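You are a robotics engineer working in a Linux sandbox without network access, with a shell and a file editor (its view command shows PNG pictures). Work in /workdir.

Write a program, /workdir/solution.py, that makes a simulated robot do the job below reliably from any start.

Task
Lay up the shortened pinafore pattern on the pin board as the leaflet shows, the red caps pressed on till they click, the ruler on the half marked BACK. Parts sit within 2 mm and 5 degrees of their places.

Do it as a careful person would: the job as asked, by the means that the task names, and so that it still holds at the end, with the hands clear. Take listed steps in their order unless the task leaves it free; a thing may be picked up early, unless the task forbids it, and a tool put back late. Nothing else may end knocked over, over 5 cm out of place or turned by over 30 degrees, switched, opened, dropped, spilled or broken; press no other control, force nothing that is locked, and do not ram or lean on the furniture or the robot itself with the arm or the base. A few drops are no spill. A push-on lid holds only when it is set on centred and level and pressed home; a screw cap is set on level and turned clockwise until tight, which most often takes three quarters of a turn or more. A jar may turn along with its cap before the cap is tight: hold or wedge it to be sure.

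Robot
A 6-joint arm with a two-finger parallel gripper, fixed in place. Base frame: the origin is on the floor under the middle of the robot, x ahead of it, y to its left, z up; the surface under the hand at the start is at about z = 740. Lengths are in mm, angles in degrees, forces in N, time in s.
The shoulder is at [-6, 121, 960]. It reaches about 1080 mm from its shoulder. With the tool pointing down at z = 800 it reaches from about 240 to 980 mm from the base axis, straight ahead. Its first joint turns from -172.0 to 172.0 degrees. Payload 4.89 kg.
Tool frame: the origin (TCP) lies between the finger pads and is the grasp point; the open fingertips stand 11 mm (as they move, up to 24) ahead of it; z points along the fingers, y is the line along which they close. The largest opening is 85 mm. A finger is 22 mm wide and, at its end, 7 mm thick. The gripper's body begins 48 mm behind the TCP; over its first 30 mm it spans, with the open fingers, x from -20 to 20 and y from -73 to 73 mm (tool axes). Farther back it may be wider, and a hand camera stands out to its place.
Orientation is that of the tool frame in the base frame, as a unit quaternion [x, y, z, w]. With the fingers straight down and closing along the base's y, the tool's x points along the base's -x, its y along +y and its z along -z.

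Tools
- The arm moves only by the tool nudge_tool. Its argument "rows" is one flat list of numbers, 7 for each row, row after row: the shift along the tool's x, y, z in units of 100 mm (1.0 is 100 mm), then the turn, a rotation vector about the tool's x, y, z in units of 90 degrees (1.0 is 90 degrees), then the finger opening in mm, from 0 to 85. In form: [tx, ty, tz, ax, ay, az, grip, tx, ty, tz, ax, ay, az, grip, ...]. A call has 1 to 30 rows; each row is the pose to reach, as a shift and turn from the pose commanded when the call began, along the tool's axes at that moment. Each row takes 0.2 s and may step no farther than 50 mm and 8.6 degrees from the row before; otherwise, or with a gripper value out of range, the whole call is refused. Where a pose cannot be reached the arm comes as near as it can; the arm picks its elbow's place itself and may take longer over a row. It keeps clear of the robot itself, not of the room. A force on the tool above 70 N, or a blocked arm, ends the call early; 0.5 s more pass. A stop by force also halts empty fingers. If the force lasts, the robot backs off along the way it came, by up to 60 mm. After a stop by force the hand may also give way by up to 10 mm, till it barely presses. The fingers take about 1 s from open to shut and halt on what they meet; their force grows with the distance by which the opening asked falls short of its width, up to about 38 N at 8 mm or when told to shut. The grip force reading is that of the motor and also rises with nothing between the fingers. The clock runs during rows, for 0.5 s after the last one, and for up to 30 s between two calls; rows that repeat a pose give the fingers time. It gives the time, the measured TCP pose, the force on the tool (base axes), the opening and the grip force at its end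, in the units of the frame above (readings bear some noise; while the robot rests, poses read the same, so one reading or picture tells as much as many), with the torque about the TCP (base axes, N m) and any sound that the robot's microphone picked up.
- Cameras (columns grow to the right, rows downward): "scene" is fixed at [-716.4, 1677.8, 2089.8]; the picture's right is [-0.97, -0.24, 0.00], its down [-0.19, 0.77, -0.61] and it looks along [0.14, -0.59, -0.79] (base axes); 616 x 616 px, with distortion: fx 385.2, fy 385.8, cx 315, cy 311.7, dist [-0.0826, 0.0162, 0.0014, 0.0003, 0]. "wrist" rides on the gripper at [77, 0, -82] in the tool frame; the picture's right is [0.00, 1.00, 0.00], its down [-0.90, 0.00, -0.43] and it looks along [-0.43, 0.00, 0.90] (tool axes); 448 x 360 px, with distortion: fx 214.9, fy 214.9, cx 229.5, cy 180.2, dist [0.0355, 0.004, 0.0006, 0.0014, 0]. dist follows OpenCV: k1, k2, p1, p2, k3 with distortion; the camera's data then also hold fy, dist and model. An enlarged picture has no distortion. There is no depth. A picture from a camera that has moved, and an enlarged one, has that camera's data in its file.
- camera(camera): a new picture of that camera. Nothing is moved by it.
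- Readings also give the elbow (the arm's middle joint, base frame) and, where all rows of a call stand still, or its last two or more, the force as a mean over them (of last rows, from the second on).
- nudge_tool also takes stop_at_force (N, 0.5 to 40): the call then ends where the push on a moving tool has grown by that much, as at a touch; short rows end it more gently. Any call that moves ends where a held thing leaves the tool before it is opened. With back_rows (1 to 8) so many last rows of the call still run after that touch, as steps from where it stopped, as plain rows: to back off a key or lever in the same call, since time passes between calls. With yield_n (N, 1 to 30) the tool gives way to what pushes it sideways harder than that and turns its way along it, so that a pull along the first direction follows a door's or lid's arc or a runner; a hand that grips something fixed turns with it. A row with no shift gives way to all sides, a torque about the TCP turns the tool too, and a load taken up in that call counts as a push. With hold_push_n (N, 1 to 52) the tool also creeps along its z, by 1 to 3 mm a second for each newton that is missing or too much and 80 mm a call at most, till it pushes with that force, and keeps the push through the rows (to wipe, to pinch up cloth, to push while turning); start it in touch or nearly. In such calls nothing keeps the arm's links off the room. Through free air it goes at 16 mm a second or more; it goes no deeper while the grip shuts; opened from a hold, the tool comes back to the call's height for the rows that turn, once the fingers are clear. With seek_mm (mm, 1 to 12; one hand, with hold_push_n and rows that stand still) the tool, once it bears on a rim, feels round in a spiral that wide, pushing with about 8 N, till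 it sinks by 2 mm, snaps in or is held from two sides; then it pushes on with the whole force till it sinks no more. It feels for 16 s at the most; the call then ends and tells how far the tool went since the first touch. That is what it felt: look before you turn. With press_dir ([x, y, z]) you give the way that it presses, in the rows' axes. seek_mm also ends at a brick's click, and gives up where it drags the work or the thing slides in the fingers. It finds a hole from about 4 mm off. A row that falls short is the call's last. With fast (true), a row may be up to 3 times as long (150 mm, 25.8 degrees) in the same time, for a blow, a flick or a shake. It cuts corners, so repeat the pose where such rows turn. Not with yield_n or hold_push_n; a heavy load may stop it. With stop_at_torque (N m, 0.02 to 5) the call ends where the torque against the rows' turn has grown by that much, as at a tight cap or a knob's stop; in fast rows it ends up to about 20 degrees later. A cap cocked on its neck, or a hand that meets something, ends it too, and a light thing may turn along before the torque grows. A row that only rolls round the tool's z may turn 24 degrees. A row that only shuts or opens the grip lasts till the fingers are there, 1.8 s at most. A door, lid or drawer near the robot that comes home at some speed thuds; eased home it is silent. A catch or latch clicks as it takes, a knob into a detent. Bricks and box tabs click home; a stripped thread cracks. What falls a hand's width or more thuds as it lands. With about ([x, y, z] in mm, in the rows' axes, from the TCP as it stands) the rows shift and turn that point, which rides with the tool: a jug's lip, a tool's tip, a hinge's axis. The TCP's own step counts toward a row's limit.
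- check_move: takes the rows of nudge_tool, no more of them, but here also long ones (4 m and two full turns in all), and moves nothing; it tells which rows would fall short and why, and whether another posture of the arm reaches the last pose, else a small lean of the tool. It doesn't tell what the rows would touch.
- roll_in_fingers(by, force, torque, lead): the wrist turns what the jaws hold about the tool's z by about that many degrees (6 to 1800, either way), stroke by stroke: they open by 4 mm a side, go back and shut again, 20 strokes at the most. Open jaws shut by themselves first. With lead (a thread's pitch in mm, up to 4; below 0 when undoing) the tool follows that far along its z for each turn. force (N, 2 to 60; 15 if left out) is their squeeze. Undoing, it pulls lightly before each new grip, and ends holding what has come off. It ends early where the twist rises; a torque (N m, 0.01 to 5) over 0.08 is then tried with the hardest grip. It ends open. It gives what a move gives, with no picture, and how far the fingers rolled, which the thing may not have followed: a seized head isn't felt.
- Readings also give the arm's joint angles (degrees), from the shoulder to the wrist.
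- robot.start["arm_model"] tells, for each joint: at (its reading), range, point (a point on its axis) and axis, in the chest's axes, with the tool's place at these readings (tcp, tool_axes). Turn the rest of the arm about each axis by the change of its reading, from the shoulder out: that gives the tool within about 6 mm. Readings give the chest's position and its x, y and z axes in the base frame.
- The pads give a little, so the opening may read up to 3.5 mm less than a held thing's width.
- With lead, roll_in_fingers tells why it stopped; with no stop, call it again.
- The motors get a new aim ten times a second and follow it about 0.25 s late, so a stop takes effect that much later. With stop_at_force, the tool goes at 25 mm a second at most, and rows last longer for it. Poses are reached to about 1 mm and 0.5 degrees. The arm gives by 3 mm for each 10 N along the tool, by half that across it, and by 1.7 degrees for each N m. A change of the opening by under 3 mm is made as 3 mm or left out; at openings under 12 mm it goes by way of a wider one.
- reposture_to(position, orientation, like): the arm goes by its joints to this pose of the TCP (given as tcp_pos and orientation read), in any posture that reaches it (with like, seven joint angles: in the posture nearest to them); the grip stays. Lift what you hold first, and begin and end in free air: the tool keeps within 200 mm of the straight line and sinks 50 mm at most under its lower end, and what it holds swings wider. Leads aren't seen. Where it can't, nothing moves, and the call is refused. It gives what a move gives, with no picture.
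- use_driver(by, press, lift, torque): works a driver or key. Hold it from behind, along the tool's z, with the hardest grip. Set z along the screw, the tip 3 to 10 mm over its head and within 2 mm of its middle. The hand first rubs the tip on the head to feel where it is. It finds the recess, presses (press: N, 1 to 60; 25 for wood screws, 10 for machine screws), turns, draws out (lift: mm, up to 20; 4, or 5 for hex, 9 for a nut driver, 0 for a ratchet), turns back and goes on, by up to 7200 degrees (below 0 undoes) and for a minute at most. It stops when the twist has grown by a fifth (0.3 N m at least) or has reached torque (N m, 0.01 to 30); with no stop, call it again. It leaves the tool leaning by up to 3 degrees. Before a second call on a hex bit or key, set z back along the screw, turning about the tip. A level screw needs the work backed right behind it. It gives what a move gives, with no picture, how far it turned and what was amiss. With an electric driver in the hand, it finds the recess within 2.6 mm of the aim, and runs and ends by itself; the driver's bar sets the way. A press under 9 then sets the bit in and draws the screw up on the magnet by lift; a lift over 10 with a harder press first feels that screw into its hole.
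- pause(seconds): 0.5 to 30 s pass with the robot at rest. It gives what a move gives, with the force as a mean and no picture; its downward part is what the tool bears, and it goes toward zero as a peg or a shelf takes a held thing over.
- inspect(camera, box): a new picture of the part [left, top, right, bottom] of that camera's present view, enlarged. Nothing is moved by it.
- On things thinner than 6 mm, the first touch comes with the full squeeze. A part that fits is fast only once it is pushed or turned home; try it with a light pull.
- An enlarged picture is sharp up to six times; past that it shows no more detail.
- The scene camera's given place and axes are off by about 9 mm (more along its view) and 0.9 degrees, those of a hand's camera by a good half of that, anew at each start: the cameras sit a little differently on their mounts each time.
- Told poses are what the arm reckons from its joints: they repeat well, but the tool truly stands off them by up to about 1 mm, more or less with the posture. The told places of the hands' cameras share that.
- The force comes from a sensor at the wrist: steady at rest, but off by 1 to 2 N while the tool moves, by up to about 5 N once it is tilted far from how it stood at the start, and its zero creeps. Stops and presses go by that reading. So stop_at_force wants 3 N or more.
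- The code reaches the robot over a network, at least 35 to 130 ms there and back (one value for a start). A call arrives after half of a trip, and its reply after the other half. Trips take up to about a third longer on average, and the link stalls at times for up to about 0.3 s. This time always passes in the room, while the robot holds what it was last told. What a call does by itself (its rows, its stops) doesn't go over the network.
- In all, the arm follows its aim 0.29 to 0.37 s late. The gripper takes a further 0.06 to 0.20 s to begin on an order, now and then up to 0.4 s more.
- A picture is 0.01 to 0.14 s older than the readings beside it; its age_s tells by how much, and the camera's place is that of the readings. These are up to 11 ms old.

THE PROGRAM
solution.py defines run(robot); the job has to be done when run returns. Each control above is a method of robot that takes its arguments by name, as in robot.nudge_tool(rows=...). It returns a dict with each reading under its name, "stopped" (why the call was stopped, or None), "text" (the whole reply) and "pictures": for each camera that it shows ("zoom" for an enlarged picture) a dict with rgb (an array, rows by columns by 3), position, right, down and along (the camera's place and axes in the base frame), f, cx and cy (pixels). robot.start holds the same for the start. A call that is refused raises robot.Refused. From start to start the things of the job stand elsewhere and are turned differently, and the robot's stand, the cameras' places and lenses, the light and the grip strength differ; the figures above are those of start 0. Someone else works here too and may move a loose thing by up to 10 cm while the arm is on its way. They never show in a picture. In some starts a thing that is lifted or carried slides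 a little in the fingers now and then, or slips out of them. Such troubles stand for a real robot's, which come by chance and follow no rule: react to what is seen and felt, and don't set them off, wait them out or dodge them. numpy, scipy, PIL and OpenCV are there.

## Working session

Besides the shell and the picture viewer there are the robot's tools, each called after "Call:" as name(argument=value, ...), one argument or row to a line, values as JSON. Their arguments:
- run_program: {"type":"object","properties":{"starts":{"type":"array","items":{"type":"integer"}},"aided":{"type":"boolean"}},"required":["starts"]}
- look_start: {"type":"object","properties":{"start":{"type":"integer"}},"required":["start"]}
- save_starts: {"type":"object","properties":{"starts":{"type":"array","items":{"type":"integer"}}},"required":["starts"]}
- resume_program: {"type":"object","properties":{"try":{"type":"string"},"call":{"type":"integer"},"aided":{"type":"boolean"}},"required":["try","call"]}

Start 0 reads:
time: 0.0
tcp_pos: [451.4, 363.8, 1004.3]
orientation: [0.0, 1.0, 0.0, 0.0]
wrist_force: [0.0, 0.0, 0.0]
wrist_torque: [0.0, 0.0, 0.0]
grip_width: 85.2
grasp_force: 0.0
joint angles: [28.4, 6.7, 0.0, 103.5, 110.3, 90.0, 28.4]
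elbow: [99.8, 30.0, 1382.0]
chest position: [-0.0, -0.0, 959.9]
chest axes: [[1.0, 0.0, 0.0], [0.0, 1.0, 0.0], [0.0, 0.0, 1.0]]
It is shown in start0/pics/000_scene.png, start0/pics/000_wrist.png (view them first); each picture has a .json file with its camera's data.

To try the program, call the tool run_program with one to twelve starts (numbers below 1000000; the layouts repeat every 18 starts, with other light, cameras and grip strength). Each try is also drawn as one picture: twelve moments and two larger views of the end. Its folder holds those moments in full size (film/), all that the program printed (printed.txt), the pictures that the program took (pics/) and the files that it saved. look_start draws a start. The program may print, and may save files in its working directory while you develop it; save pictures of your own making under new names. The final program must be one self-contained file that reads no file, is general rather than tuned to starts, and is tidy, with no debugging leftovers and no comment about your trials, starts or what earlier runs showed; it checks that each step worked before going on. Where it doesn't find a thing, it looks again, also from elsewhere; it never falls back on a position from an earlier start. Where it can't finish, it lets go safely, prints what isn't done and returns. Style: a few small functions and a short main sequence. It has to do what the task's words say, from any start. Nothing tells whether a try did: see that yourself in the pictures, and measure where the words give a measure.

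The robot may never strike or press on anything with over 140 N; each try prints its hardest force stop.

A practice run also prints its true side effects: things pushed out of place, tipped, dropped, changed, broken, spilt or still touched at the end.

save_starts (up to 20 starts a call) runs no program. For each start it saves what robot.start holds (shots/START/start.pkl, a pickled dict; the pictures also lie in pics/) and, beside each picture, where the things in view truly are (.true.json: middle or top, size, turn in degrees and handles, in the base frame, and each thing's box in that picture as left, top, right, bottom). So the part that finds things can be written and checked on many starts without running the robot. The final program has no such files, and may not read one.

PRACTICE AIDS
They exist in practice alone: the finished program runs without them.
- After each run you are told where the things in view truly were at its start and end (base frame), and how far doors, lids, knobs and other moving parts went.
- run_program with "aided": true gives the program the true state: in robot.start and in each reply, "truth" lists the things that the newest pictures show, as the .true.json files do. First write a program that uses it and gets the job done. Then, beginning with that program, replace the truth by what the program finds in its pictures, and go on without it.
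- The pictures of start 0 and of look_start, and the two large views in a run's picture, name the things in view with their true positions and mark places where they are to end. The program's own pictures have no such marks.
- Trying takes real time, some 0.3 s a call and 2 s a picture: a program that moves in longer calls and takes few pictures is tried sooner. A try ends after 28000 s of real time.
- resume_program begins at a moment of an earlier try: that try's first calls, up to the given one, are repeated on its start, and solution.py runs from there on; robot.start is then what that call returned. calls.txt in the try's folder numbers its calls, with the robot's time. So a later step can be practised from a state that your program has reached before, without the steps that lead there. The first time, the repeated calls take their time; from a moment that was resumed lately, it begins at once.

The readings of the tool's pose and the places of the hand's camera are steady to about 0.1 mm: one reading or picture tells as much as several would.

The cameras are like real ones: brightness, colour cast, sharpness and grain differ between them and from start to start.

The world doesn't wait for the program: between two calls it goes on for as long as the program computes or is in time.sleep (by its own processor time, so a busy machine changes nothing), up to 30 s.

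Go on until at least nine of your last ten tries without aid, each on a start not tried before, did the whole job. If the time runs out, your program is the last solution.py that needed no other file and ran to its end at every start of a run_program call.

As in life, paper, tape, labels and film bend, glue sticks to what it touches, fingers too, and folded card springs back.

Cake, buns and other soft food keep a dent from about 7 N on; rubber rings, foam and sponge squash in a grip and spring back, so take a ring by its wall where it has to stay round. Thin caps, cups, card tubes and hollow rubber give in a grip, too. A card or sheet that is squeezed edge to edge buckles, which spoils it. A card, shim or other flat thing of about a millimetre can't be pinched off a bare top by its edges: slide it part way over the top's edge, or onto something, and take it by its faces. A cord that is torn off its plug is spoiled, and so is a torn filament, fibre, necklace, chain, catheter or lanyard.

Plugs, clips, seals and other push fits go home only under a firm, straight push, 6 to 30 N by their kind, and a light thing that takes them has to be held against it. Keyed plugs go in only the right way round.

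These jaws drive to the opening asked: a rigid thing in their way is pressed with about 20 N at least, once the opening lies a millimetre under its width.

```bash
cd /workdir; ls -laR . | head -50; cat start0/pics/*.json; nproc; python3 -c "import cv2, scipy, numpy; print(cv2.__version__, scipy.__version__, numpy.__version__)"
```

```text
.:
total 16
drwxr-xr-x  4 agent agent 4096 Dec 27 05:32 .
drwxr-xr-x 22 root  root  4096 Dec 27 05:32 ..
drwxr-xr-x  2 agent agent 4096 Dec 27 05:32 pics
drwxr-xr-x  3 agent agent 4096 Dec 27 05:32 start0

./pics:
total 8
drwxr-xr-x 2 agent agent 4096 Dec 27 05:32 .
drwxr-xr-x 4 agent agent 4096 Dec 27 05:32 ..

./start0:
total 12
drwxr-xr-x 3 agent agent 4096 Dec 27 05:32 .
drwxr-xr-x 4 agent agent 4096 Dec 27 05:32 ..
drwxr-xr-x 2 agent agent 4096 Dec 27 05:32 pics

./start0/pics:
total 848
drwxr-xr-x 2 agent agent   4096 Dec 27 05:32 .
drwxr-xr-x 3 agent agent   4096 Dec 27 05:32 ..
-rw-r--r-- 1 agent agent    277 Jan  1  1970 000_scene.json
-rw-r--r-- 1 agent agent 636873 Jan  1  1970 000_scene.png
-rw-r--r-- 1 agent agent    265 Jan  1  1970 000_wrist.json
-rw-r--r-- 1 agent agent 210331 Jan  1  1970 000_wrist.png
{"position": [-716.4, 1677.8, 2089.8], "right": [-0.9716, -0.2367, 0.0], "down": [-0.1872, 0.7685, -0.6119], "along": [0.1448, -0.5945, -0.7909], "f": 385.2, "cx": 315.0, "cy": 311.7, "fy": 385.8, "dist": [-0.0826, 0.0162, 0.0014, 0.0003, 0], "model": "radial", "age_s": 0.022}{"position": [374.1, 363.9, 1085.4], "right": [-0.001, 1.0, 0.0], "down": [0.9029, 0.0009, 0.4298], "along": [0.4298, 0.0004, -0.9029], "f": 214.9, "cx": 229.5, "cy": 180.2, "fy": 214.9, "dist": [0.0355, 0.004, 0.0006, 0.0014, 0], "model": "radial", "age_s": 0.031}2
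4.12.0 1.16.1 2.3.5
```

View /workdir/start0/pics/000_scene.png

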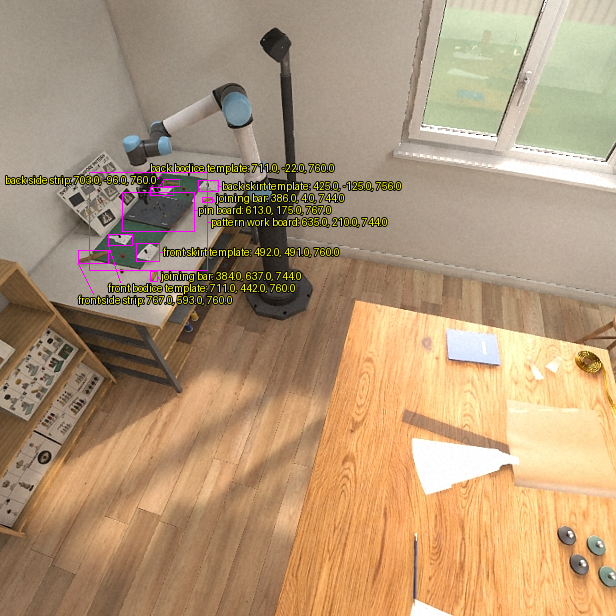

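View /workdir/start0/pics/000_wrist.png

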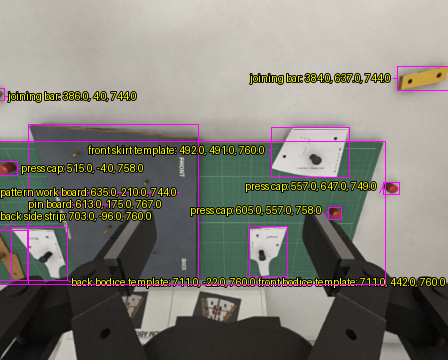

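Call:
save_starts(
  starts=[0,1,2,3,4,5,6,7,8,9,10,11,12,13,14,15,16,17],
)

```text
shots/0: start.pkl, pics/000_scene.true.json, pics/000_wrist.true.json
shots/1: start.pkl, pics/000_scene.true.json, pics/000_wrist.true.json
shots/2: start.pkl, pics/000_scene.true.json, pics/000_wrist.true.json
shots/3: start.pkl, pics/000_scene.true.json, pics/000_wrist.true.json
shots/4: start.pkl, pics/000_scene.true.json, pics/000_wrist.true.json
shots/5: start.pkl, pics/000_scene.true.json, pics/000_wrist.true.json
shots/6: start.pkl, pics/000_scene.true.json, pics/000_wrist.true.json
shots/7: start.pkl, pics/000_scene.true.json, pics/000_wrist.true.json
shots/8: start.pkl, pics/000_scene.true.json, pics/000_wrist.true.json
shots/9: start.pkl, pics/000_scene.true.json, pics/000_wrist.true.json
shots/10: start.pkl, pics/000_scene.true.json, pics/000_wrist.true.json
shots/11: start.pkl, pics/000_scene.true.json, pics/000_wrist.true.json
shots/12: start.pkl, pics/000_scene.true.json, pics/000_wrist.true.json
shots/13: start.pkl, pics/000_scene.true.json, pics/000_wrist.true.json
shots/14: start.pkl, pics/000_scene.true.json, pics/000_wrist.true.json
shots/15: start.pkl, pics/000_scene.true.json, pics/000_wrist.true.json
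shots/16: start.pkl, pics/000_scene.true.json, pics/000_wrist.true.json
shots/17: start.pkl, pics/000_scene.true.json, pics/000_wrist.true.json
```

Call:
look_start(
  start=1,
)

```text
time: 0.0
tcp_pos: [483.8, -106.2, 1061.9]
orientation: [-0.001, 1.0, 0.0, 0.0]
wrist_force: [0.0, 0.0, 0.0]
wrist_torque: [0.0, 0.0, 0.0]
grip_width: 85.1
grasp_force: 0.0
joint angles: [-31.9, -9.3, 0.0, 110.4, 101.1, 90.0, -32.0]
elbow: [5.0, 42.2, 1379.0]
chest position: [-0.2, -0.1, 960.1]
chest axes: [[1.0, 0.0004, 0.0], [-0.0004, 1.0, 0.0], [0.0, 0.0, 1.0]]
pictures: runs/002_start1/pics/000_scene.png, runs/002_start1/pics/000_wrist.png
```

```bash
cd /workdir; ls -R shots/0; python3 -c "
import json,pickle
for f in ['scene','wrist']:
    d=json.load(open(f'shots/0/pics/000_{f}.true.json'))
    print(f)
    if isinstance(d,list):
        for x in d: print(x)
    else: print(d)
s=pickle.load(open('shots/0/start.pkl','rb'))
for k,v in s.items():
    if k!='pictures': print(k,v)
for k,v in s['pictures'].items():
    print(k,{a:(b if a!='rgb' else b.shape) for a,b in v.items()})
"
```

```text
shots/0:
pics
start.pkl

shots/0/pics:
000_scene.json
000_scene.png
000_scene.true.json
000_wrist.json
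000_wrist.png
000_wrist.true.json
scene
{'time_s': 0.0, 'things': [{'name': 'pin board', 'centre': [613.0, 175.0, 767.0], 'size': [320.0, 250.0, 37.0], 'yaw': -4.0, 'tilt': 0, 'foot_top_z': [749.0, 786.0], 'box': [122, 192, 194, 231]}, {'name': 'back bodice template', 'centre': [711.0, -22.0, 760.0], 'size': [74.0, 131.0, 22.0], 'yaw': -94.0, 'tilt': 0, 'foot_top_z': [749.0, 771.0], 'box': [150, 187, 173, 195]}, {'name': 'back skirt template', 'centre': [425.0, -125.0, 756.0], 'size': [114.0, 85.0, 22.0], 'yaw': 178.0, 'tilt': 5, 'foot_top_z': [740.0, 772.0], 'box': [198, 180, 218, 191]}, {'name': 'back side strip', 'centre': [703.0, -96.0, 760.0], 'size': [78.0, 149.0, 22.0], 'yaw': -112.0, 'tilt': 0, 'foot_top_z': [749.0, 771.0], 'box': [163, 179, 179, 186]}, {'name': 'joining bar', 'centre': [386.0, 4.0, 744.0], 'size': [18.0, 56.0, 8.0], 'yaw': -52.0, 'tilt': 0, 'foot_top_z': [740.0, 748.0], 'box': [202, 197, 212, 202]}, {'name': 'front bodice template', 'centre': [711.0, 442.0, 760.0], 'size': [74.0, 131.0, 22.0], 'yaw': -86.0, 'tilt': 0, 'foot_top_z': [749.0, 771.0], 'box': [108, 234, 132, 245]}, {'name': 'front skirt template', 'centre': [492.0, 491.0, 760.0], 'size': [114.0, 85.0, 22.0], 'yaw': 90.0, 'tilt': 0, 'foot_top_z': [749.0, 771.0], 'box': [136, 243, 159, 261]}, {'name': 'front side strip', 'centre': [767.0, 593.0, 760.0], 'size': [78.0, 149.0, 22.0], 'yaw': 152.0, 'tilt': 0, 'foot_top_z': [749.0, 771.0], 'box': [78, 250, 108, 263]}, {'name': 'joining bar', 'centre': [384.0, 637.0, 744.0], 'size': [18.0, 56.0, 8.0], 'yaw': -170.0, 'tilt': 0, 'foot_top_z': [740.0, 748.0], 'box': [150, 271, 157, 281]}, {'name': 'press cap', 'centre': [515.0, -4.0, 758.0], 'size': [16.0, 16.0, 18.0], 'yaw': -113.0, 'tilt': 0, 'foot_top_z': [749.0, 766.0]}, {'name': 'press cap',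 'centre': [557.0, 647.0, 749.0], 'size': [16.0, 16.0, 18.0], 'yaw': -174.0, 'tilt': 0, 'foot_top_z': [740.0, 757.0]}, {'name': 'press cap', 'centre': [605.0, 557.0, 758.0], 'size': [16.0, 16.0, 18.0], 'yaw': -73.0, 'tilt': 0, 'foot_top_z': [749.0, 766.0]}, {'name': 'pattern work board', 'centre': [635.0, 210.0, 744.0], 'size': [800.0, 320.0, 9.0], 'yaw': -90.0, 'tilt': 0, 'foot_top_z': [740.0, 749.0], 'box': [89, 172, 207, 270]}]}
wrist
{'time_s': 0.0, 'things': [{'name': 'pin board', 'centre': [613.0, 175.0, 767.0], 'size': [320.0, 250.0, 37.0], 'yaw': -4.0, 'tilt': 0, 'foot_top_z': [749.0, 786.0], 'box': [28, 124, 198, 284]}, {'name': 'back bodice template', 'centre': [711.0, -22.0, 760.0], 'size': [74.0, 131.0, 22.0], 'yaw': -94.0, 'tilt': 0, 'foot_top_z': [749.0, 771.0], 'box': [11, 227, 67, 280]}, {'name': 'back skirt template', 'centre': [425.0, -125.0, 756.0], 'size': [114.0, 85.0, 22.0], 'yaw': 178.0, 'tilt': 5, 'foot_top_z': [740.0, 772.0]}, {'name': 'back side strip', 'centre': [703.0, -96.0, 760.0], 'size': [78.0, 149.0, 22.0], 'yaw': -112.0, 'tilt': 0, 'foot_top_z': [749.0, 771.0], 'box': [-3, 230, 27, 280]}, {'name': 'joining bar', 'centre': [386.0, 4.0, 744.0], 'size': [18.0, 56.0, 8.0], 'yaw': -52.0, 'tilt': 0, 'foot_top_z': [740.0, 748.0], 'box': [-3, 88, 4, 100]}, {'name': 'front bodice template', 'centre': [711.0, 442.0, 760.0], 'size': [74.0, 131.0, 22.0], 'yaw': -86.0, 'tilt': 0, 'foot_top_z': [749.0, 771.0], 'box': [249, 226, 287, 276]}, {'name': 'front skirt template', 'centre': [492.0, 491.0, 760.0], 'size': [114.0, 85.0, 22.0], 'yaw': 90.0, 'tilt': 0, 'foot_top_z': [749.0, 771.0], 'box': [271, 127, 349, 177]}, {'name': 'front side strip', 'centre': [767.0, 593.0, 760.0], 'size': [78.0, 149.0, 22.0], 'yaw': 152.0, 'tilt': 0, 'foot_top_z': [749.0,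 771.0]}, {'name': 'joining bar', 'centre': [384.0, 637.0, 744.0], 'size': [18.0, 56.0, 8.0], 'yaw': -170.0, 'tilt': 0, 'foot_top_z': [740.0, 748.0], 'box': [397, 66, 449, 90]}, {'name': 'press cap', 'centre': [515.0, -4.0, 758.0], 'size': [16.0, 16.0, 18.0], 'yaw': -113.0, 'tilt': 0, 'foot_top_z': [749.0, 766.0], 'box': [-1, 161, 17, 175]}, {'name': 'press cap', 'centre': [557.0, 647.0, 749.0], 'size': [16.0, 16.0, 18.0], 'yaw': -174.0, 'tilt': 0, 'foot_top_z': [740.0, 757.0], 'box': [383, 182, 399, 194]}, {'name': 'press cap', 'centre': [605.0, 557.0, 758.0], 'size': [16.0, 16.0, 18.0], 'yaw': -73.0, 'tilt': 0, 'foot_top_z': [749.0, 766.0], 'box': [328, 207, 341, 219]}, {'name': 'pattern work board', 'centre': [635.0, 210.0, 744.0], 'size': [800.0, 320.0, 9.0], 'yaw': -90.0, 'tilt': 0, 'foot_top_z': [740.0, 749.0], 'box': [-3, 141, 385, 284]}]}
stopped None
text time: 0.0
tcp_pos: [451.4, 363.8, 1004.3]
orientation: [0.0, 1.0, 0.0, 0.0]
wrist_force: [0.0, 0.0, 0.0]
wrist_torque: [0.0, 0.0, 0.0]
grip_width: 85.2
grasp_force: 0.0
joint angles: [28.4, 6.7, 0.0, 103.5, 110.3, 90.0, 28.4]
elbow: [99.8, 30.0, 1382.0]
chest position: [-0.0, -0.0, 959.9]
chest axes: [[1.0, 0.0, 0.0], [0.0, 1.0, 0.0], [0.0, 0.0, 1.0]]
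time 0.0
tcp_pos [451.4, 363.8, 1004.3]
orientation [0.0, 1.0, 0.0, 0.0]
wrist_force [0.0, 0.0, 0.0]
wrist_torque [0.0, 0.0, 0.0]
grip_width 85.2
grasp_force 0.0
joint angles [28.4, 6.7, 0.0, 103.5, 110.3, 90.0, 28.4]
elbow [99.8, 30.0, 1382.0]
chest position [-0.0, -0.0, 959.9]
chest axes [[1.0, 0.0, 0.0], [0.0, 1.0, 0.0], [0.0, 0.0, 1.0]]
arm_model {'at': [28.38, 6.72, 0.0, 103.54, 110.25, 89.99, 28.37], 'range': [[-170.0, 170.0], [-95.0, 112.0], [0.0, 0.0], [2.0, 164.0], [-66.0, 273.0], [-170.0, 170.0], [-175.0, 175.0]], 'point': [[60.0, 0.0, 0.0], [-5.6, 121.4, 0.0], [-5.6, 121.4, 0.0], [100.5, 29.8, 422.1], [424.0, 204.6, 286.3], [363.6, 316.3, 286.3], [451.6, 363.9, 186.3]], 'axis': [[0.0, 0.0, 1.0], [-0.4753, 0.8798, 0.0], [0.0, 0.0, 0.0], [-0.4753, 0.8798, 0.0], [0.4753, -0.8798, 0.0], [-0.8798, -0.4753, 0.0002], [-0.0003, 0.0, -1.0]], 'slides': [False, False, False, False, False, False, False], 'tcp': [451.5, 363.9, 44.2], 'tool_axes': [[-1.0, -0.0001, 0.0003], [-0.0001, 1.0, 0.0], [-0.0003, 0.0, -1.0]]}
scene {'position': array([-716.4, 1677.8, 2089.8]), 'right': array([-0.9716, -0.2367,  0.    ]), 'down': array([-0.1872,  0.7685, -0.6119]), 'along': array([ 0.1448, -0.5945, -0.7909]), 'f': 385.2, 'cx': 315.0, 'cy': 311.7, 'fy': 385.8, 'dist': array([-0.0826,  0.0162,  0.0014,  0.0003,  0.    ]), 'model': 'radial', 'age_s': 0.022, 'rgb': (616, 616, 3)}
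wrist {'position': array([ 374.1,  363.9, 1085.4]), 'right': array([-0.001,  1.   ,  0.   ]), 'down': array([9.029e-01, 9.000e-04, 4.298e-01]), 'along': array([ 4.298e-01,  4.000e-04, -9.029e-01]), 'f': 214.9, 'cx': 229.5, 'cy': 180.2, 'fy': 214.9, 'dist': array([0.0355, 0.004 , 0.0006, 0.0014, 0.    ]), 'model': 'radial', 'age_s': 0.031, 'rgb': (360, 448, 3)}
```

View /workdir/runs/002_start1/pics/000_scene.png

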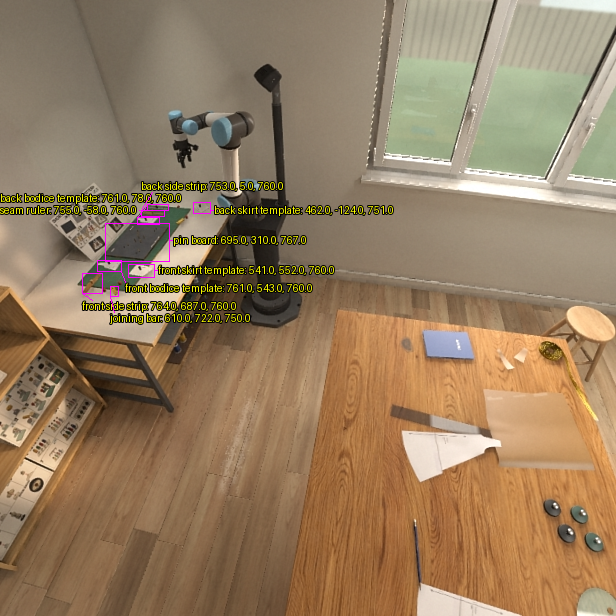

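View /workdir/runs/002_start1/pics/000_wrist.png

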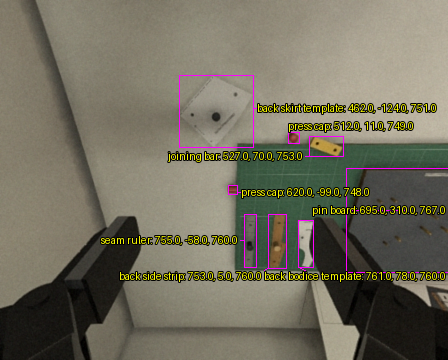

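```bash
cd /workdir; python3 -c "
import json,pickle
for i in range(18):
    s=pickle.load(open(f'shots/{i}/start.pkl','rb'))
    print('---',i,s['tcp_pos'],s['orientation'],s['chest position'], s['pictures']['scene']['position'], s['pictures']['wrist']['f'])
    seen=set()
    for f in ['scene','wrist']:
        d=json.load(open(f'shots/{i}/pics/000_{f}.true.json'))
        for x in d['things']:
            k=(x['name'],tuple(x['centre']))
            if k in seen: continue
            seen.add(k)
            print('   ',x['name'],x['centre'],x['size'],x['yaw'],x['tilt'],x['foot_top_z'], {a:b for a,b in x.items() if a not in ('name','centre','size','yaw','tilt','foot_top_z','box')} or '')
" | cut -c1-150 | head -120
```

```text
--- 0 [451.4, 363.8, 1004.3] [0.0, 1.0, 0.0, 0.0] [-0.0, -0.0, 959.9] [-716.4 1677.8 2089.8] 214.9
    pin board [613.0, 175.0, 767.0] [320.0, 250.0, 37.0] -4.0 0 [749.0, 786.0] 
    back bodice template [711.0, -22.0, 760.0] [74.0, 131.0, 22.0] -94.0 0 [749.0, 771.0] 
    back skirt template [425.0, -125.0, 756.0] [114.0, 85.0, 22.0] 178.0 5 [740.0, 772.0] 
    back side strip [703.0, -96.0, 760.0] [78.0, 149.0, 22.0] -112.0 0 [749.0, 771.0] 
    joining bar [386.0, 4.0, 744.0] [18.0, 56.0, 8.0] -52.0 0 [740.0, 748.0] 
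    front bodice template [711.0, 442.0, 760.0] [74.0, 131.0, 22.0] -86.0 0 [749.0, 771.0] 
    front skirt template [492.0, 491.0, 760.0] [114.0, 85.0, 22.0] 90.0 0 [749.0, 771.0] 
    front side strip [767.0, 593.0, 760.0] [78.0, 149.0, 22.0] 152.0 0 [749.0, 771.0] 
    joining bar [384.0, 637.0, 744.0] [18.0, 56.0, 8.0] -170.0 0 [740.0, 748.0] 
    press cap [515.0, -4.0, 758.0] [16.0, 16.0, 18.0] -113.0 0 [749.0, 766.0] 
    press cap [557.0, 647.0, 749.0] [16.0, 16.0, 18.0] -174.0 0 [740.0, 757.0] 
    press cap [605.0, 557.0, 758.0] [16.0, 16.0, 18.0] -73.0 0 [749.0, 766.0] 
    pattern work board [635.0, 210.0, 744.0] [800.0, 320.0, 9.0] -90.0 0 [740.0, 749.0] 
--- 1 [483.8, -106.2, 1061.9] [-0.001, 1.0, 0.0, 0.0] [-0.2, -0.1, 960.1] [-617.6 1834.8 2024. ] 214.9
    pin board [695.0, 310.0, 767.0] [320.0, 250.0, 37.0] -90.0 0 [749.0, 786.0] 
    back bodice template [761.0, 78.0, 760.0] [74.0, 131.0, 22.0] -94.0 0 [749.0, 771.0] 
    back skirt template [462.0, -124.0, 751.0] [114.0, 85.0, 22.0] 135.0 0 [740.0, 762.0] 
    back side strip [753.0, 5.0, 760.0] [78.0, 149.0, 22.0] -112.0 0 [749.0, 771.0] 
    joining bar [527.0, 70.0, 753.0] [18.0, 56.0, 8.0] 160.0 0 [749.0, 757.0] 
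    front bodice template [761.0, 543.0, 760.0] [74.0, 131.0, 22.0] -86.0 0 [749.0, 771.0] 
    front skirt template [541.0, 552.0, 760.0] [114.0, 85.0, 22.0] -2.0 0 [749.0, 771.0] 
    front side strip [764.0, 687.0, 760.0] [78.0, 149.0, 22.0] 22.0 0 [749.0, 771.0] 
    joining bar [610.0, 722.0, 750.0] [18.0, 56.0, 8.0] -134.0 14 [740.0, 760.0] 
    seam ruler [755.0, -58.0, 760.0] [20.0, 150.0, 22.0] -90.0 0 [749.0, 771.0] 
    press cap [620.0, -99.0, 748.0] [16.0, 16.0, 18.0] -173.0 87 [737.0, 759.0] 
    press cap [512.0, 11.0, 749.0] [16.0, 16.0, 18.0] 113.0 0 [740.0, 757.0] 
--- 2 [309.8, 372.8, 991.1] [-0.001, 1.0, 0.001, 0.001] [-0.0, -0.0, 960.1] [-138.8 2186.2 2145.3] 214.9
    pin board [751.0, 260.0, 767.0] [320.0, 250.0, 37.0] 84.0 0 [749.0, 786.0] 
    back bodice template [861.0, 28.0, 760.0] [74.0, 131.0, 22.0] -94.0 0 [749.0, 771.0] 
    back skirt template [687.0, -32.0, 760.0] [114.0, 85.0, 22.0] 165.0 0 [749.0, 771.0] 
    back side strip [853.0, -45.0, 760.0] [78.0, 149.0, 22.0] -112.0 0 [749.0, 771.0] 
    front bodice template [861.0, 493.0, 760.0] [74.0, 131.0, 22.0] -86.0 0 [749.0, 771.0] 
    front skirt template [702.0, 507.0, 760.0] [114.0, 85.0, 22.0] -93.0 0 [749.0, 771.0] 
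    front side strip [853.0, 566.0, 760.0] [78.0, 149.0, 22.0] -68.0 0 [749.0, 771.0] 
    joining bar [547.0, 575.0, 744.0] [18.0, 56.0, 8.0] 155.0 0 [740.0, 748.0] 
    seam ruler [855.0, -108.0, 760.0] [20.0, 150.0, 22.0] -90.0 0 [749.0, 771.0] 
    press cap [578.0, -68.0, 749.0] [16.0, 16.0, 18.0] -131.0 0 [740.0, 757.0] 
    press cap [505.0, 35.0, 749.0] [16.0, 16.0, 18.0] -51.0 0 [740.0, 757.0] 
    press cap [501.0, 487.0, 749.0] [16.0, 16.0, 18.0] -161.0 0 [740.0, 757.0] 
--- 3 [549.0, -113.8, 1088.0] [0.0, 1.0, 0.0, 0.0] [-0.2, -0.2, 960.1] [-351.7 1568.7 2253. ] 214.9
    pin board [695.0, 210.0, 767.0] [320.0, 250.0, 37.0] -90.0 0 [749.0, 786.0] 
    back bodice template [761.0, -22.0, 760.0] [74.0, 131.0, 22.0] -94.0 0 [749.0, 771.0] 
    back skirt template [579.0, -25.0, 760.0] [114.0, 85.0, 22.0] 96.0 0 [749.0, 771.0] 
    back side strip [753.0, -95.0, 760.0] [78.0, 149.0, 22.0] -112.0 0 [749.0, 771.0] 
    joining bar [421.0, -181.0, 744.0] [18.0, 56.0, 8.0] -156.0 0 [740.0, 748.0] 
    front bodice template [761.0, 443.0, 760.0] [74.0, 131.0, 22.0] -86.0 0 [749.0, 771.0] 
    front skirt template [500.0, 466.0, 757.0] [114.0, 85.0, 22.0] -88.0 8 [740.0, 774.0] 
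    front side strip [821.0, 592.0, 760.0] [78.0, 149.0, 22.0] 171.0 0 [749.0, 771.0] 
    joining bar [523.0, 567.0, 753.0] [18.0, 56.0, 8.0] -72.0 17 [740.0, 765.0] 
    seam ruler [755.0, -158.0, 760.0] [20.0, 150.0, 22.0] -90.0 0 [749.0, 771.0] 
    press cap [584.0, -235.0, 749.0] [16.0, 16.0, 18.0] -62.0 0 [740.0, 757.0] 
    press cap [384.0, 0.0, 749.0] [16.0, 16.0, 18.0] 174.0 0 [740.0, 757.0] 
--- 4 [520.5, 117.9, 1065.3] [0.0, 1.0, 0.0, 0.0] [0.1, 0.2, 959.9] [-1099.3  1467.   2229. ] 214.9
    pin board [645.0, 410.0, 767.0] [320.0, 250.0, 37.0] -90.0 0 [749.0, 786.0] 
    back bodice template [711.0, 178.0, 760.0] [74.0, 131.0, 22.0] -94.0 0 [749.0, 771.0] 
    back skirt template [568.0, -83.0, 751.0] [114.0, 85.0, 22.0] 18.0 0 [740.0, 762.0] 
    back side strip [703.0, 105.0, 760.0] [78.0, 149.0, 22.0] -112.0 0 [749.0, 771.0] 
    joining bar [534.0, 50.0, 753.0] [18.0, 56.0, 8.0] 31.0 0 [749.0, 757.0] 
    front bodice template [710.0, 643.0, 760.0] [74.0, 131.0, 22.0] -86.0 0 [749.0, 771.0] 
    front skirt template [552.0, 657.0, 760.0] [114.0, 85.0, 22.0] -93.0 0 [749.0, 771.0] 
    front side strip [723.0, 805.0, 760.0] [78.0, 149.0, 22.0] -108.0 0 [749.0, 771.0] 
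    joining bar [368.0, 664.0, 744.0] [18.0, 56.0, 8.0] -17.0 0 [740.0, 748.0] 
    seam ruler [705.0, 42.0, 760.0] [20.0, 150.0, 22.0] -90.0 0 [749.0, 771.0] 
    press cap [423.0, 61.0, 749.0] [16.0, 16.0, 18.0] -153.0 0 [740.0, 757.0] 
    press cap [455.0, 136.0, 748.0] [16.0, 16.0, 18.0] -85.0 87 [737.0, 759.0] 
    pattern work board [635.0, 410.0, 744.0] [800.0, 320.0, 9.0] -90.0 0 [740.0, 749.0] 
--- 5 [253.9, 528.4, 1038.2] [0.0, 1.0, 0.0, 0.0] [-0.1, -0.2, 960.1] [  39.6 1845.3 2082.8] 214.9
    pin board [745.0, 310.0, 767.0] [320.0, 250.0, 37.0] -90.0 0 [749.0, 786.0] 
    back bodice template [811.0, 78.0, 760.0] [74.0, 131.0, 22.0] -94.0 0 [749.0, 771.0] 
    back skirt template [481.0, 85.0, 751.0] [114.0, 85.0, 22.0] -87.0 0 [740.0, 762.0] 
    back side strip [803.0, 4.0, 760.0] [78.0, 149.0, 22.0] -112.0 0 [749.0, 771.0] 
    joining bar [660.0, 48.0, 753.0] [18.0, 56.0, 8.0] -172.0 0 [749.0, 757.0] 
    front bodice template [811.0, 542.0, 760.0] [74.0, 131.0, 22.0] -86.0 0 [749.0, 771.0] 
    front skirt template [653.0, 557.0, 760.0] [114.0, 85.0, 22.0] -93.0 0 [749.0, 771.0] 
    front side strip [851.0, 690.0, 760.0] [78.0, 149.0, 22.0] 127.0 0 [749.0, 771.0] 
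    joining bar [570.0, 721.0, 749.0] [18.0, 56.0, 8.0] -97.0 36 [740.0, 757.0] 
    seam ruler [805.0, -58.0, 760.0] [20.0, 150.0, 22.0] -90.0 0 [749.0, 771.0] 
    press cap [594.0, 653.0, 758.0] [16.0, 16.0, 18.0] 19.0 0 [749.0, 766.0] 
    press cap [714.0, 724.0, 749.0] [16.0, 16.0, 18.0] -27.0 0 [740.0, 757.0] 
--- 6 [541.3, 147.3, 1086.1] [0.001, 1.0, 0.0, 0.0] [-0.1, -0.0, 960.0] [-795.5 1928.8 1762.9] 214.9
    pin board [645.0, 260.0, 767.0] [320.0, 250.0, 37.0] -90.0 0 [749.0, 786.0] 
    back bodice template [711.0, 28.0, 760.0] [74.0, 131.0, 22.0] -94.0 0 [749.0, 771.0] 
    back skirt template [434.0, -69.0, 756.0] [114.0, 85.0, 22.0] 103.0 6 [739.0, 772.0] 
    back side strip [703.0, -46.0, 760.0] [78.0, 149.0, 22.0] -112.0 0 [749.0, 771.0] 
    joining bar [434.0, -212.0, 744.0] [18.0, 56.0, 8.0] 27.0 0 [740.0, 748.0] 
    front bodice template [711.0, 492.0, 760.0] [74.0, 131.0, 22.0] -86.0 0 [749.0, 771.0] 
    front skirt template [553.0, 507.0, 760.0] [114.0, 85.0, 22.0] -93.0 0 [749.0, 771.0] 
    front side strip [752.0, 629.0, 760.0] [78.0, 149.0, 22.0] 143.0 0 [749.0, 771.0] 
    joining bar [397.0, 565.0, 744.0] [18.0, 56.0, 8.0] 169.0 0 [740.0, 748.0] 
    seam ruler [705.0, -108.0, 760.0] [20.0, 150.0, 22.0] -90.0 0 [749.0, 771.0] 
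    press cap [578.0, -219.0, 749.0] [16.0, 16.0, 18.0] -37.0 0 [740.0, 757.0] 
    press cap [556.0, 33.0, 758.0] [16.0, 16.0, 18.0] 156.0 0 [749.0, 766.0] 
    pattern work board [635.0, 260.0, 744.0] [800.0, 320.0, 9.0] -90.0 0 [740.0, 749.0] 
--- 7 [318.9, 349.8, 1005.5] [-0.002, 1.0, -0.001, 0.002] [-0.2, 0.2, 959.8] [   8.4 1789.6 2107.3] 214.9
    pin board [695.0, 310.0, 767.0] [320.0, 250.0, 37.0] -90.0 0 [749.0, 786.0] 
    back bodice template [761.0, 78.0, 760.0] [74.0, 131.0, 22.0] -94.0 0 [749.0, 771.0] 
    back skirt template [582.0, -184.0, 751.0] [114.0, 85.0, 22.0] 171.0 0 [740.0, 762.0] 
    back side strip [753.0, 4.0, 760.0] [78.0, 149.0, 22.0] -112.0 0 [749.0, 771.0] 
    joining bar [464.0, -38.0, 744.0] [18.0, 56.0, 8.0] 24.0 0 [740.0, 748.0] 
    front bodice template [761.0, 542.0, 760.0] [74.0, 131.0, 22.0] -86.0 0 [749.0, 771.0] 
    front skirt template [504.0, 695.0, 757.0] [114.0, 85.0, 22.0] -64.0 8 [738.0, 776.0] 
    front side strip [753.0, 615.0, 760.0] [78.0, 149.0, 22.0] -68.0 0 [749.0, 771.0] 
    joining bar [451.0, 535.0, 744.0] [18.0, 56.0, 8.0] 21.0 0 [740.0, 748.0] 
    seam ruler [755.0, -58.0, 760.0] [20.0, 150.0, 22.0] -90.0 0 [749.0, 771.0] 
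    press cap [594.0, -23.0, 758.0] [16.0, 16.0, 18.0] 100.0 0 [749.0, 766.0] 
    press cap [514.0, 599.0, 749.0] [16.0, 16.0, 18.0] -105.0 0 [740.0, 757.0] 
    press cap [658.0, 720.0, 748.0] [16.0, 16.0, 18.0] 0.0 89 [737.0, 759.0] 
--- 8 [551.5, 98.9, 1072.4] [-0.001, 1.0, 0.0, 0.0] [0.2, 0.0, 960.1] [-242.3 1852.3 2082.6] 214.9
    pin board [645.0, 310.0, 767.0] [320.0, 250.0, 37.0] -90.0 0 [749.0, 786.0] 
    back bodice template [711.0, 78.0, 760.0] [74.0, 131.0, 22.0] -94.0 0 [749.0, 771.0] 
    back skirt template [429.0, 68.0, 756.0] [114.0, 85.0, 22.0] -43.0 4 [740.0, 773.0] 
    back side strip [703.0, 5.0, 760.0] [78.0, 149.0, 22.0] -112.0 0 [749.0, 771.0] 
    joining bar [381.0, -41.0, 744.0] [18.0, 56.0, 8.0] -91.0 0 [740.0, 748.0] 
    front bodice template [711.0, 543.0, 760.0] [74.0, 131.0, 22.0] -86.0 0 [749.0, 771.0] 
    front skirt template [552.0, 557.0, 760.0] [114.0, 85.0, 22.0] -93.0 0 [749.0, 771.0] 
    front side strip [696.0, 695.0, 760.0] [78.0, 149.0, 22.0] -26.0 0 [749.0, 771.0] 
    joining bar [404.0, 698.0, 744.0] [18.0, 56.0, 8.0] -170.0 0 [740.0, 748.0] 
    seam ruler [740.0, -104.0, 755.0] [20.0, 150.0, 22.0] -87.0 32 [740.0, 769.0] 
    press cap [464.0, -47.0, 748.0] [16.0, 16.0, 18.0] -87.0 87 [737.0, 759.0] 
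```

```bash
cd /workdir; python3 -c "
import pickle,cv2,numpy as np
ims=[];ws=[]
for i in range(18):
    s=pickle.load(open(f'shots/{i}/start.pkl','rb'))
    ims.append(cv2.resize(s['pictures']['scene']['rgb'],(308,308),interpolation=cv2.INTER_AREA))
    ws.append(cv2.resize(s['pictures']['wrist']['rgb'],(336,270),interpolation=cv2.INTER_AREA))
cv2.imwrite('m_scene.png',np.vstack([np.hstack(ims[j*6:j*6+6]) for j in range(3)])[:,:,::-1])
cv2.imwrite('m_wrist.png',np.vstack([np.hstack(ws[j*6:j*6+6]) for j in range(3)])[:,:,::-1])
"
```

```text
(no output)
```

View /workdir/m_wrist.png

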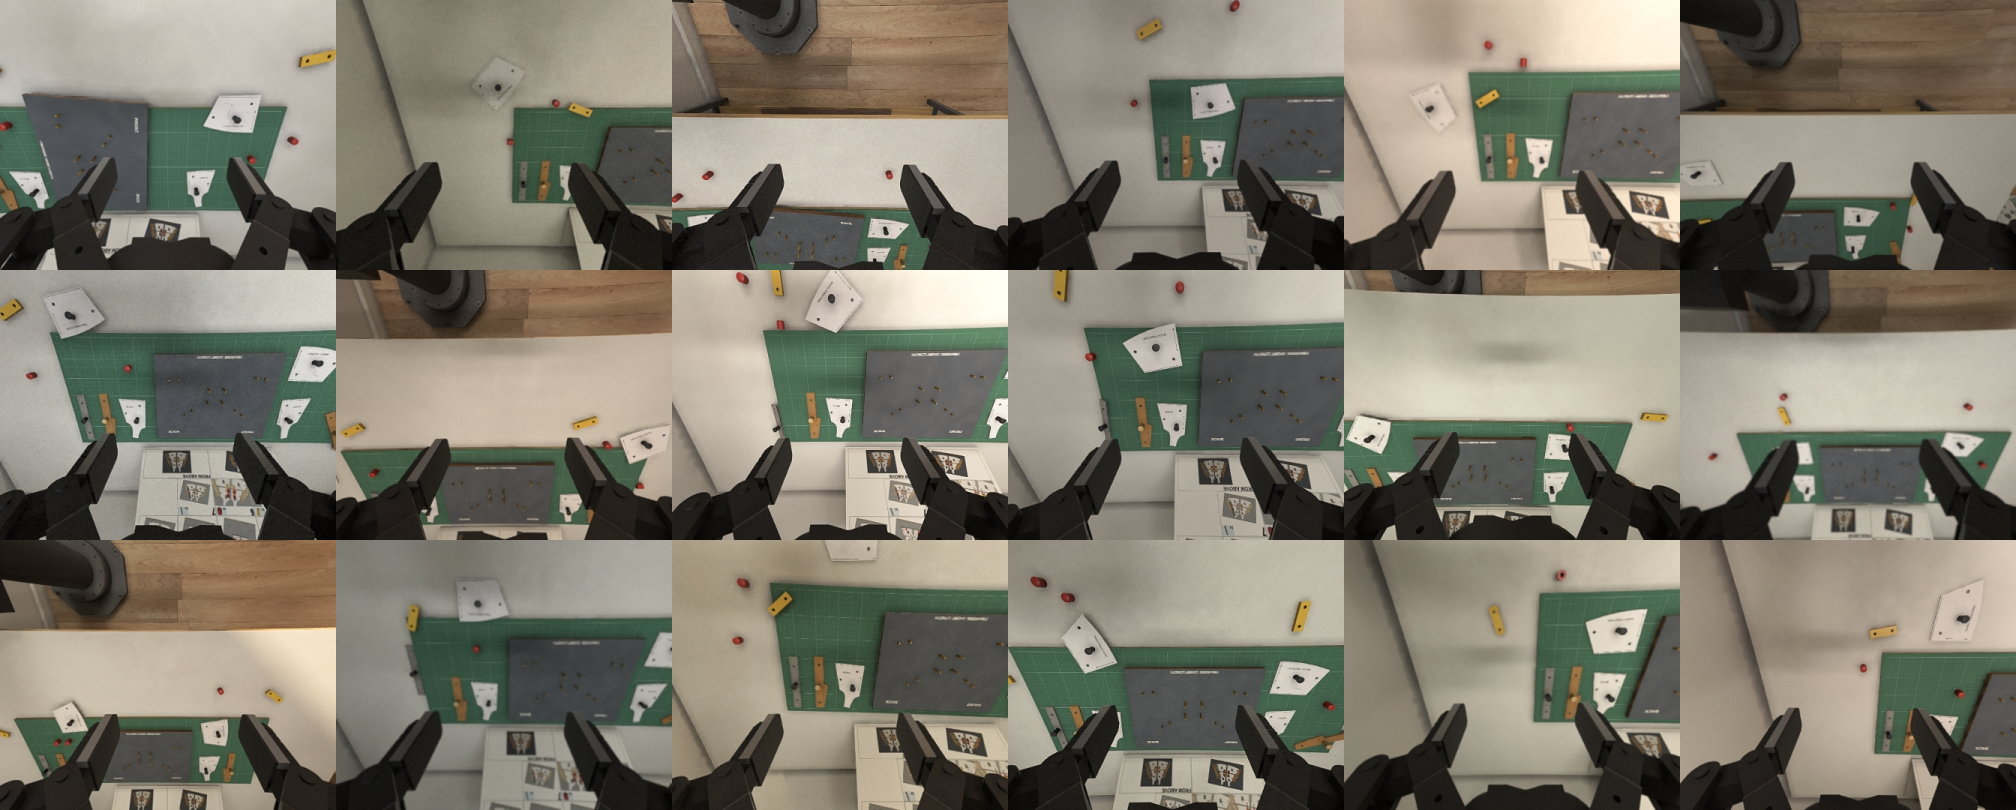

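```bash
cd /workdir; python3 -c "
import json,pickle
for i in range(8,18):
    s=pickle.load(open(f'shots/{i}/start.pkl','rb'))
    print('---',i,s['tcp_pos'])
    seen=set()
    for f in ['scene','wrist']:
        d=json.load(open(f'shots/{i}/pics/000_{f}.true.json'))
        for x in d['things']:
            k=(x['name'],tuple(x['centre']))
            if k in seen: continue
            seen.add(k)
            print('  ',x['name'].replace(' template',''),[int(v) for v in x['centre']],int(x['yaw']),x['tilt'],[int(v) for v in x['foot_top_z']],end=';')
    print()
"
mkdir -p dev
cat > dev/base.py <<'EOF'
import numpy as np, cv2, pickle
from scipy.spatial.transform import Rotation as Rot

def down(yaw=0.0, pitch=0.0):
    return (Rot.from_euler('z', yaw, degrees=True) * Rot.from_euler('y', 180 - pitch, degrees=True)).as_matrix()

class Arm:
    def __init__(s, robot):
        s.r = robot; s.last = robot.start
        s.p = np.array(robot.start['tcp_pos'], float); s.R = Rot.from_quat(robot.start['orientation']).as_matrix(); s.g = 85.0
    def go(s, p=None, R=None, g=None, step=45, turn=8, **kw):
        p = s.p if p is None else np.array(p, float); R = s.R if R is None else R; g = s.g if g is None else g
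        rv = Rot.from_matrix(s.R.T @ R).as_rotvec(degrees=True)
        n = max(1, int(np.ceil(max(np.linalg.norm(p - s.p) / step, np.linalg.norm(rv) / turn))))
        p0, R0 = s.p.copy(), s.R.copy()
        for a in range(0, n, 30):
            rows = []
            for i in range(a + 1, min(n, a + 30) + 1):
                pi = p0 + (p - p0) * i / n; Ri = R0 @ Rot.from_rotvec(rv * i / n, degrees=True).as_matrix()
                rows += list(s.R.T @ (pi - s.p) / 100) + list(Rot.from_matrix(s.R.T @ Ri).as_rotvec(degrees=True) / 90) + [g]
            s.last = s.r.nudge_tool(rows=[float(v) for v in rows], **kw)
            s.p, s.R = pi, Ri
        s.g = g
        return s.last
EOF
cat dev/base.py > solution.py
cat >> solution.py <<'EOF'
def run(robot):
    a = Arm(robot)
    out = {}
    r = a.go([480, 260, 1060], down(0, 0))
    print(r['text']); print(r.keys(), r['pictures'].keys())
    r = a.go([560, 260, 1000], down(0, 45))
    print(r['text'])
    r = robot.camera(camera='wrist'); print(r['text'])
    out['a'] = r
    r = robot.inspect(camera='wrist', box=[112, 60, 336, 240]); print(r['text'])
    print({k: (v if k != 'rgb' else v.shape) for k, v in r['pictures']['zoom'].items()})
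    r = robot.inspect(camera='wrist', box=[0, 0, 448, 360]); print(r['text'])
    print({k: (v if k != 'rgb' else v.shape) for k, v in r['pictures']['zoom'].items()})
    r = robot.inspect(camera='scene', box=[60, 120, 260, 320]); print(r['text'])
    print({k: (v if k != 'rgb' else v.shape) for k, v in r['pictures']['zoom'].items()})
EOF
```

```text
--- 8 [551.5, 98.9, 1072.4]
   pin board [645, 310, 767] -90 0 [749, 786];   back bodice [711, 78, 760] -94 0 [749, 771];   back skirt [429, 68, 756] -43 4 [740, 773];   back side strip [703, 5, 760] -112 0 [749, 771];   joining bar [381, -41, 744] -91 0 [740, 748];   front bodice [711, 543, 760] -86 0 [749, 771];   front skirt [552, 557, 760] -93 0 [749, 771];   front side strip [696, 695, 760] -26 0 [749, 771];   joining bar [404, 698, 744] -170 0 [740, 748];   seam ruler [740, -104, 755] -87 32 [740, 769];   press cap [464, -47, 748] -87 87 [737, 759];   press cap [383, -108, 749] 4 0 [740, 757];   pattern work board [635, 310, 744] -90 0 [740, 749];
--- 9 [601.0, 53.2, 1033.6]
   pin board [695, 260, 767] -90 0 [749, 786];   back bodice [761, 28, 760] -94 0 [749, 771];   back skirt [569, -5, 760] -80 0 [749, 771];   back side strip [753, -45, 760] -112 0 [749, 771];   joining bar [453, -160, 744] 66 0 [740, 748];   front bodice [761, 493, 760] -86 0 [749, 771];   front skirt [602, 507, 760] -93 0 [749, 771];   front side strip [753, 566, 760] -68 0 [749, 771];   joining bar [506, 516, 749] 97 11 [740, 759];   seam ruler [756, -147, 758] 83 25 [740, 775];   press cap [461, 54, 749] 128 0 [740, 757];   press cap [580, -136, 758] -162 0 [749, 766];   pattern work board [685, 260, 744] -90 0 [740, 749];
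--- 10 [337.8, 413.4, 1013.2]
   pin board [645, 310, 767] -90 0 [749, 786];   back bodice [711, 78, 760] -94 0 [749, 771];   back skirt [505, 51, 760] 143 0 [749, 771];   back side strip [703, 5, 760] -112 0 [749, 771];   front bodice [711, 543, 760] -86 0 [749, 771];   front skirt [552, 557, 760] -93 0 [749, 771];   front side strip [669, 718, 759] -7 7 [739, 779];   joining bar [457, 758, 744] -4 0 [740, 748];   seam ruler [705, -58, 760] -90 0 [749, 771];   press cap [483, 552, 758] -119 0 [749, 766];   pattern work board [635, 310, 744] -90 0 [740, 749];
--- 11 [269.8, 355.0, 1069.0]
   pin board [645, 410, 767] -90 0 [749, 786];   back bodice [711, 178, 760] -94 0 [749, 771];   back skirt [553, 163, 760] -87 0 [749, 771];   back side strip [703, 104, 760] -112 0 [749, 771];   joining bar [420, 158, 744] 102 0 [740, 748];   front bodice [711, 642, 760] -86 0 [749, 771];   front skirt [520, 680, 760] -93 0 [749, 771];   front side strip [781, 781, 760] -149 0 [749, 771];   joining bar [406, 839, 744] 37 0 [740, 748];   seam ruler [705, 42, 760] -90 0 [749, 771];   press cap [558, -84, 749] -147 0 [740, 757];   press cap [359, 169, 749] 81 0 [740, 757];   press cap [392, 665, 749] -102 0 [740, 757];   press cap [590, 758, 758] 70 0 [749, 766];
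--- 12 [211.9, 512.1, 1081.0]
   pin board [645, 410, 767] -90 0 [749, 786];   back bodice [711, 178, 760] -94 0 [749, 771];   back skirt [470, 181, 760] -175 0 [749, 771];   back side strip [703, 104, 760] -112 0 [749, 771];   joining bar [531, -60, 744] 152 0 [740, 748];   front bodice [711, 642, 760] -86 0 [749, 771];   front skirt [541, 649, 760] -168 0 [749, 771];   front side strip [703, 715, 760] -68 0 [749, 771];   joining bar [395, 806, 744] 144 0 [740, 748];   seam ruler [705, 42, 760] -90 0 [749, 771];   press cap [566, 157, 758] 172 0 [749, 766];   press cap [566, 121, 758] -156 0 [749, 766];   press cap [375, 647, 749] 53 0 [740, 757];
--- 13 [507.4, 94.3, 1071.3]
   pin board [645, 260, 767] -90 0 [749, 786];   back bodice [711, 28, 760] -94 0 [749, 771];   back skirt [439, 42, 756] 90 7 [740, 772];   back side strip [703, -45, 760] -112 0 [749, 771];   joining bar [477, -120, 753] -112 0 [749, 757];   front bodice [711, 493, 760] -86 0 [749, 771];   front skirt [552, 507, 760] -93 0 [749, 771];   front side strip [725, 623, 760] 63 0 [749, 771];   joining bar [469, 631, 751] 32 20 [740, 762];   seam ruler [617, -154, 751] 89 0 [740, 762];   press cap [546, 19, 758] 82 0 [749, 766];   pattern work board [635, 260, 744] -90 0 [740, 749];
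--- 14 [556.8, 64.5, 1046.0]
   pin board [631, 312, 767] -92 0 [749, 786];   back bodice [687, 77, 760] -96 0 [749, 771];   back skirt [366, 76, 751] -89 0 [740, 762];   back side strip [677, 5, 760] -114 0 [749, 771];   joining bar [485, -65, 753] -143 0 [749, 757];   front bodice [707, 542, 760] -88 0 [749, 771];   front skirt [453, 551, 757] -90 9 [739, 775];   front side strip [695, 702, 760] 18 0 [749, 771];   joining bar [346, 598, 744] -32 0 [740, 748];   seam ruler [676, -58, 760] -92 0 [749, 771];   press cap [563, -177, 749] -166 0 [740, 757];   press cap [447, -133, 749] 133 0 [740, 757];   pattern work board [621, 313, 744] -92 0 [740, 749];
--- 15 [452.7, 277.8, 1015.0]
   pin board [645, 310, 767] -90 0 [749, 786];   back bodice [711, 78, 760] -94 0 [749, 771];   back skirt [469, 78, 760] -161 0 [749, 771];   back side strip [703, 4, 760] -112 0 [749, 771];   joining bar [560, -148, 744] 14 0 [740, 748];   front bodice [711, 542, 760] -86 0 [749, 771];   front skirt [553, 557, 760] -93 0 [749, 771];   front side strip [745, 680, 760] -136 0 [749, 771];   joining bar [415, 521, 744] 92 0 [740, 748];   seam ruler [705, -58, 760] -90 0 [749, 771];   press cap [354, 21, 749] -162 0 [740, 757];   press cap [378, 64, 749] 95 0 [740, 757];   press cap [623, 643, 758] 55 0 [749, 766];   pattern work board [635, 310, 744] -90 0 [740, 749];
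--- 16 [562.8, -33.4, 1007.8]
   pin board [645, 410, 767] -90 0 [749, 786];   back bodice [711, 178, 760] -94 0 [749, 771];   back skirt [553, 163, 760] -87 0 [749, 771];   back side strip [703, 104, 760] -112 0 [749, 771];   joining bar [525, -76, 744] -75 0 [740, 748];   front bodice [711, 642, 760] -86 0 [749, 771];   front skirt [553, 657, 760] -93 0 [749, 771];   front side strip [703, 715, 760] -68 0 [749, 771];   joining bar [325, 698, 744] -172 0 [740, 748];   seam ruler [705, 42, 760] -90 0 [749, 771];   press cap [448, 45, 749] -17 180 [740, 757];
--- 17 [447.9, -103.9, 1007.6]
   pin board [645, 360, 767] -90 0 [749, 786];   back bodice [711, 128, 760] -94 0 [749, 771];   back skirt [393, 104, 751] 178 0 [740, 762];   back side strip [703, 55, 760] -112 0 [749, 771];   joining bar [429, -42, 744] 11 0 [740, 748];   front bodice [711, 593, 760] -86 0 [749, 771];   front skirt [424, 577, 755] 70 5 [739, 772];   front side strip [735, 702, 760] -91 0 [749, 771];   joining bar [529, 639, 753] 160 0 [749, 757];   seam ruler [705, -8, 760] -90 0 [749, 771];   press cap [512, -82, 749] -133 0 [740, 757];   press cap [573, 149, 758] -131 0 [749, 766];
```

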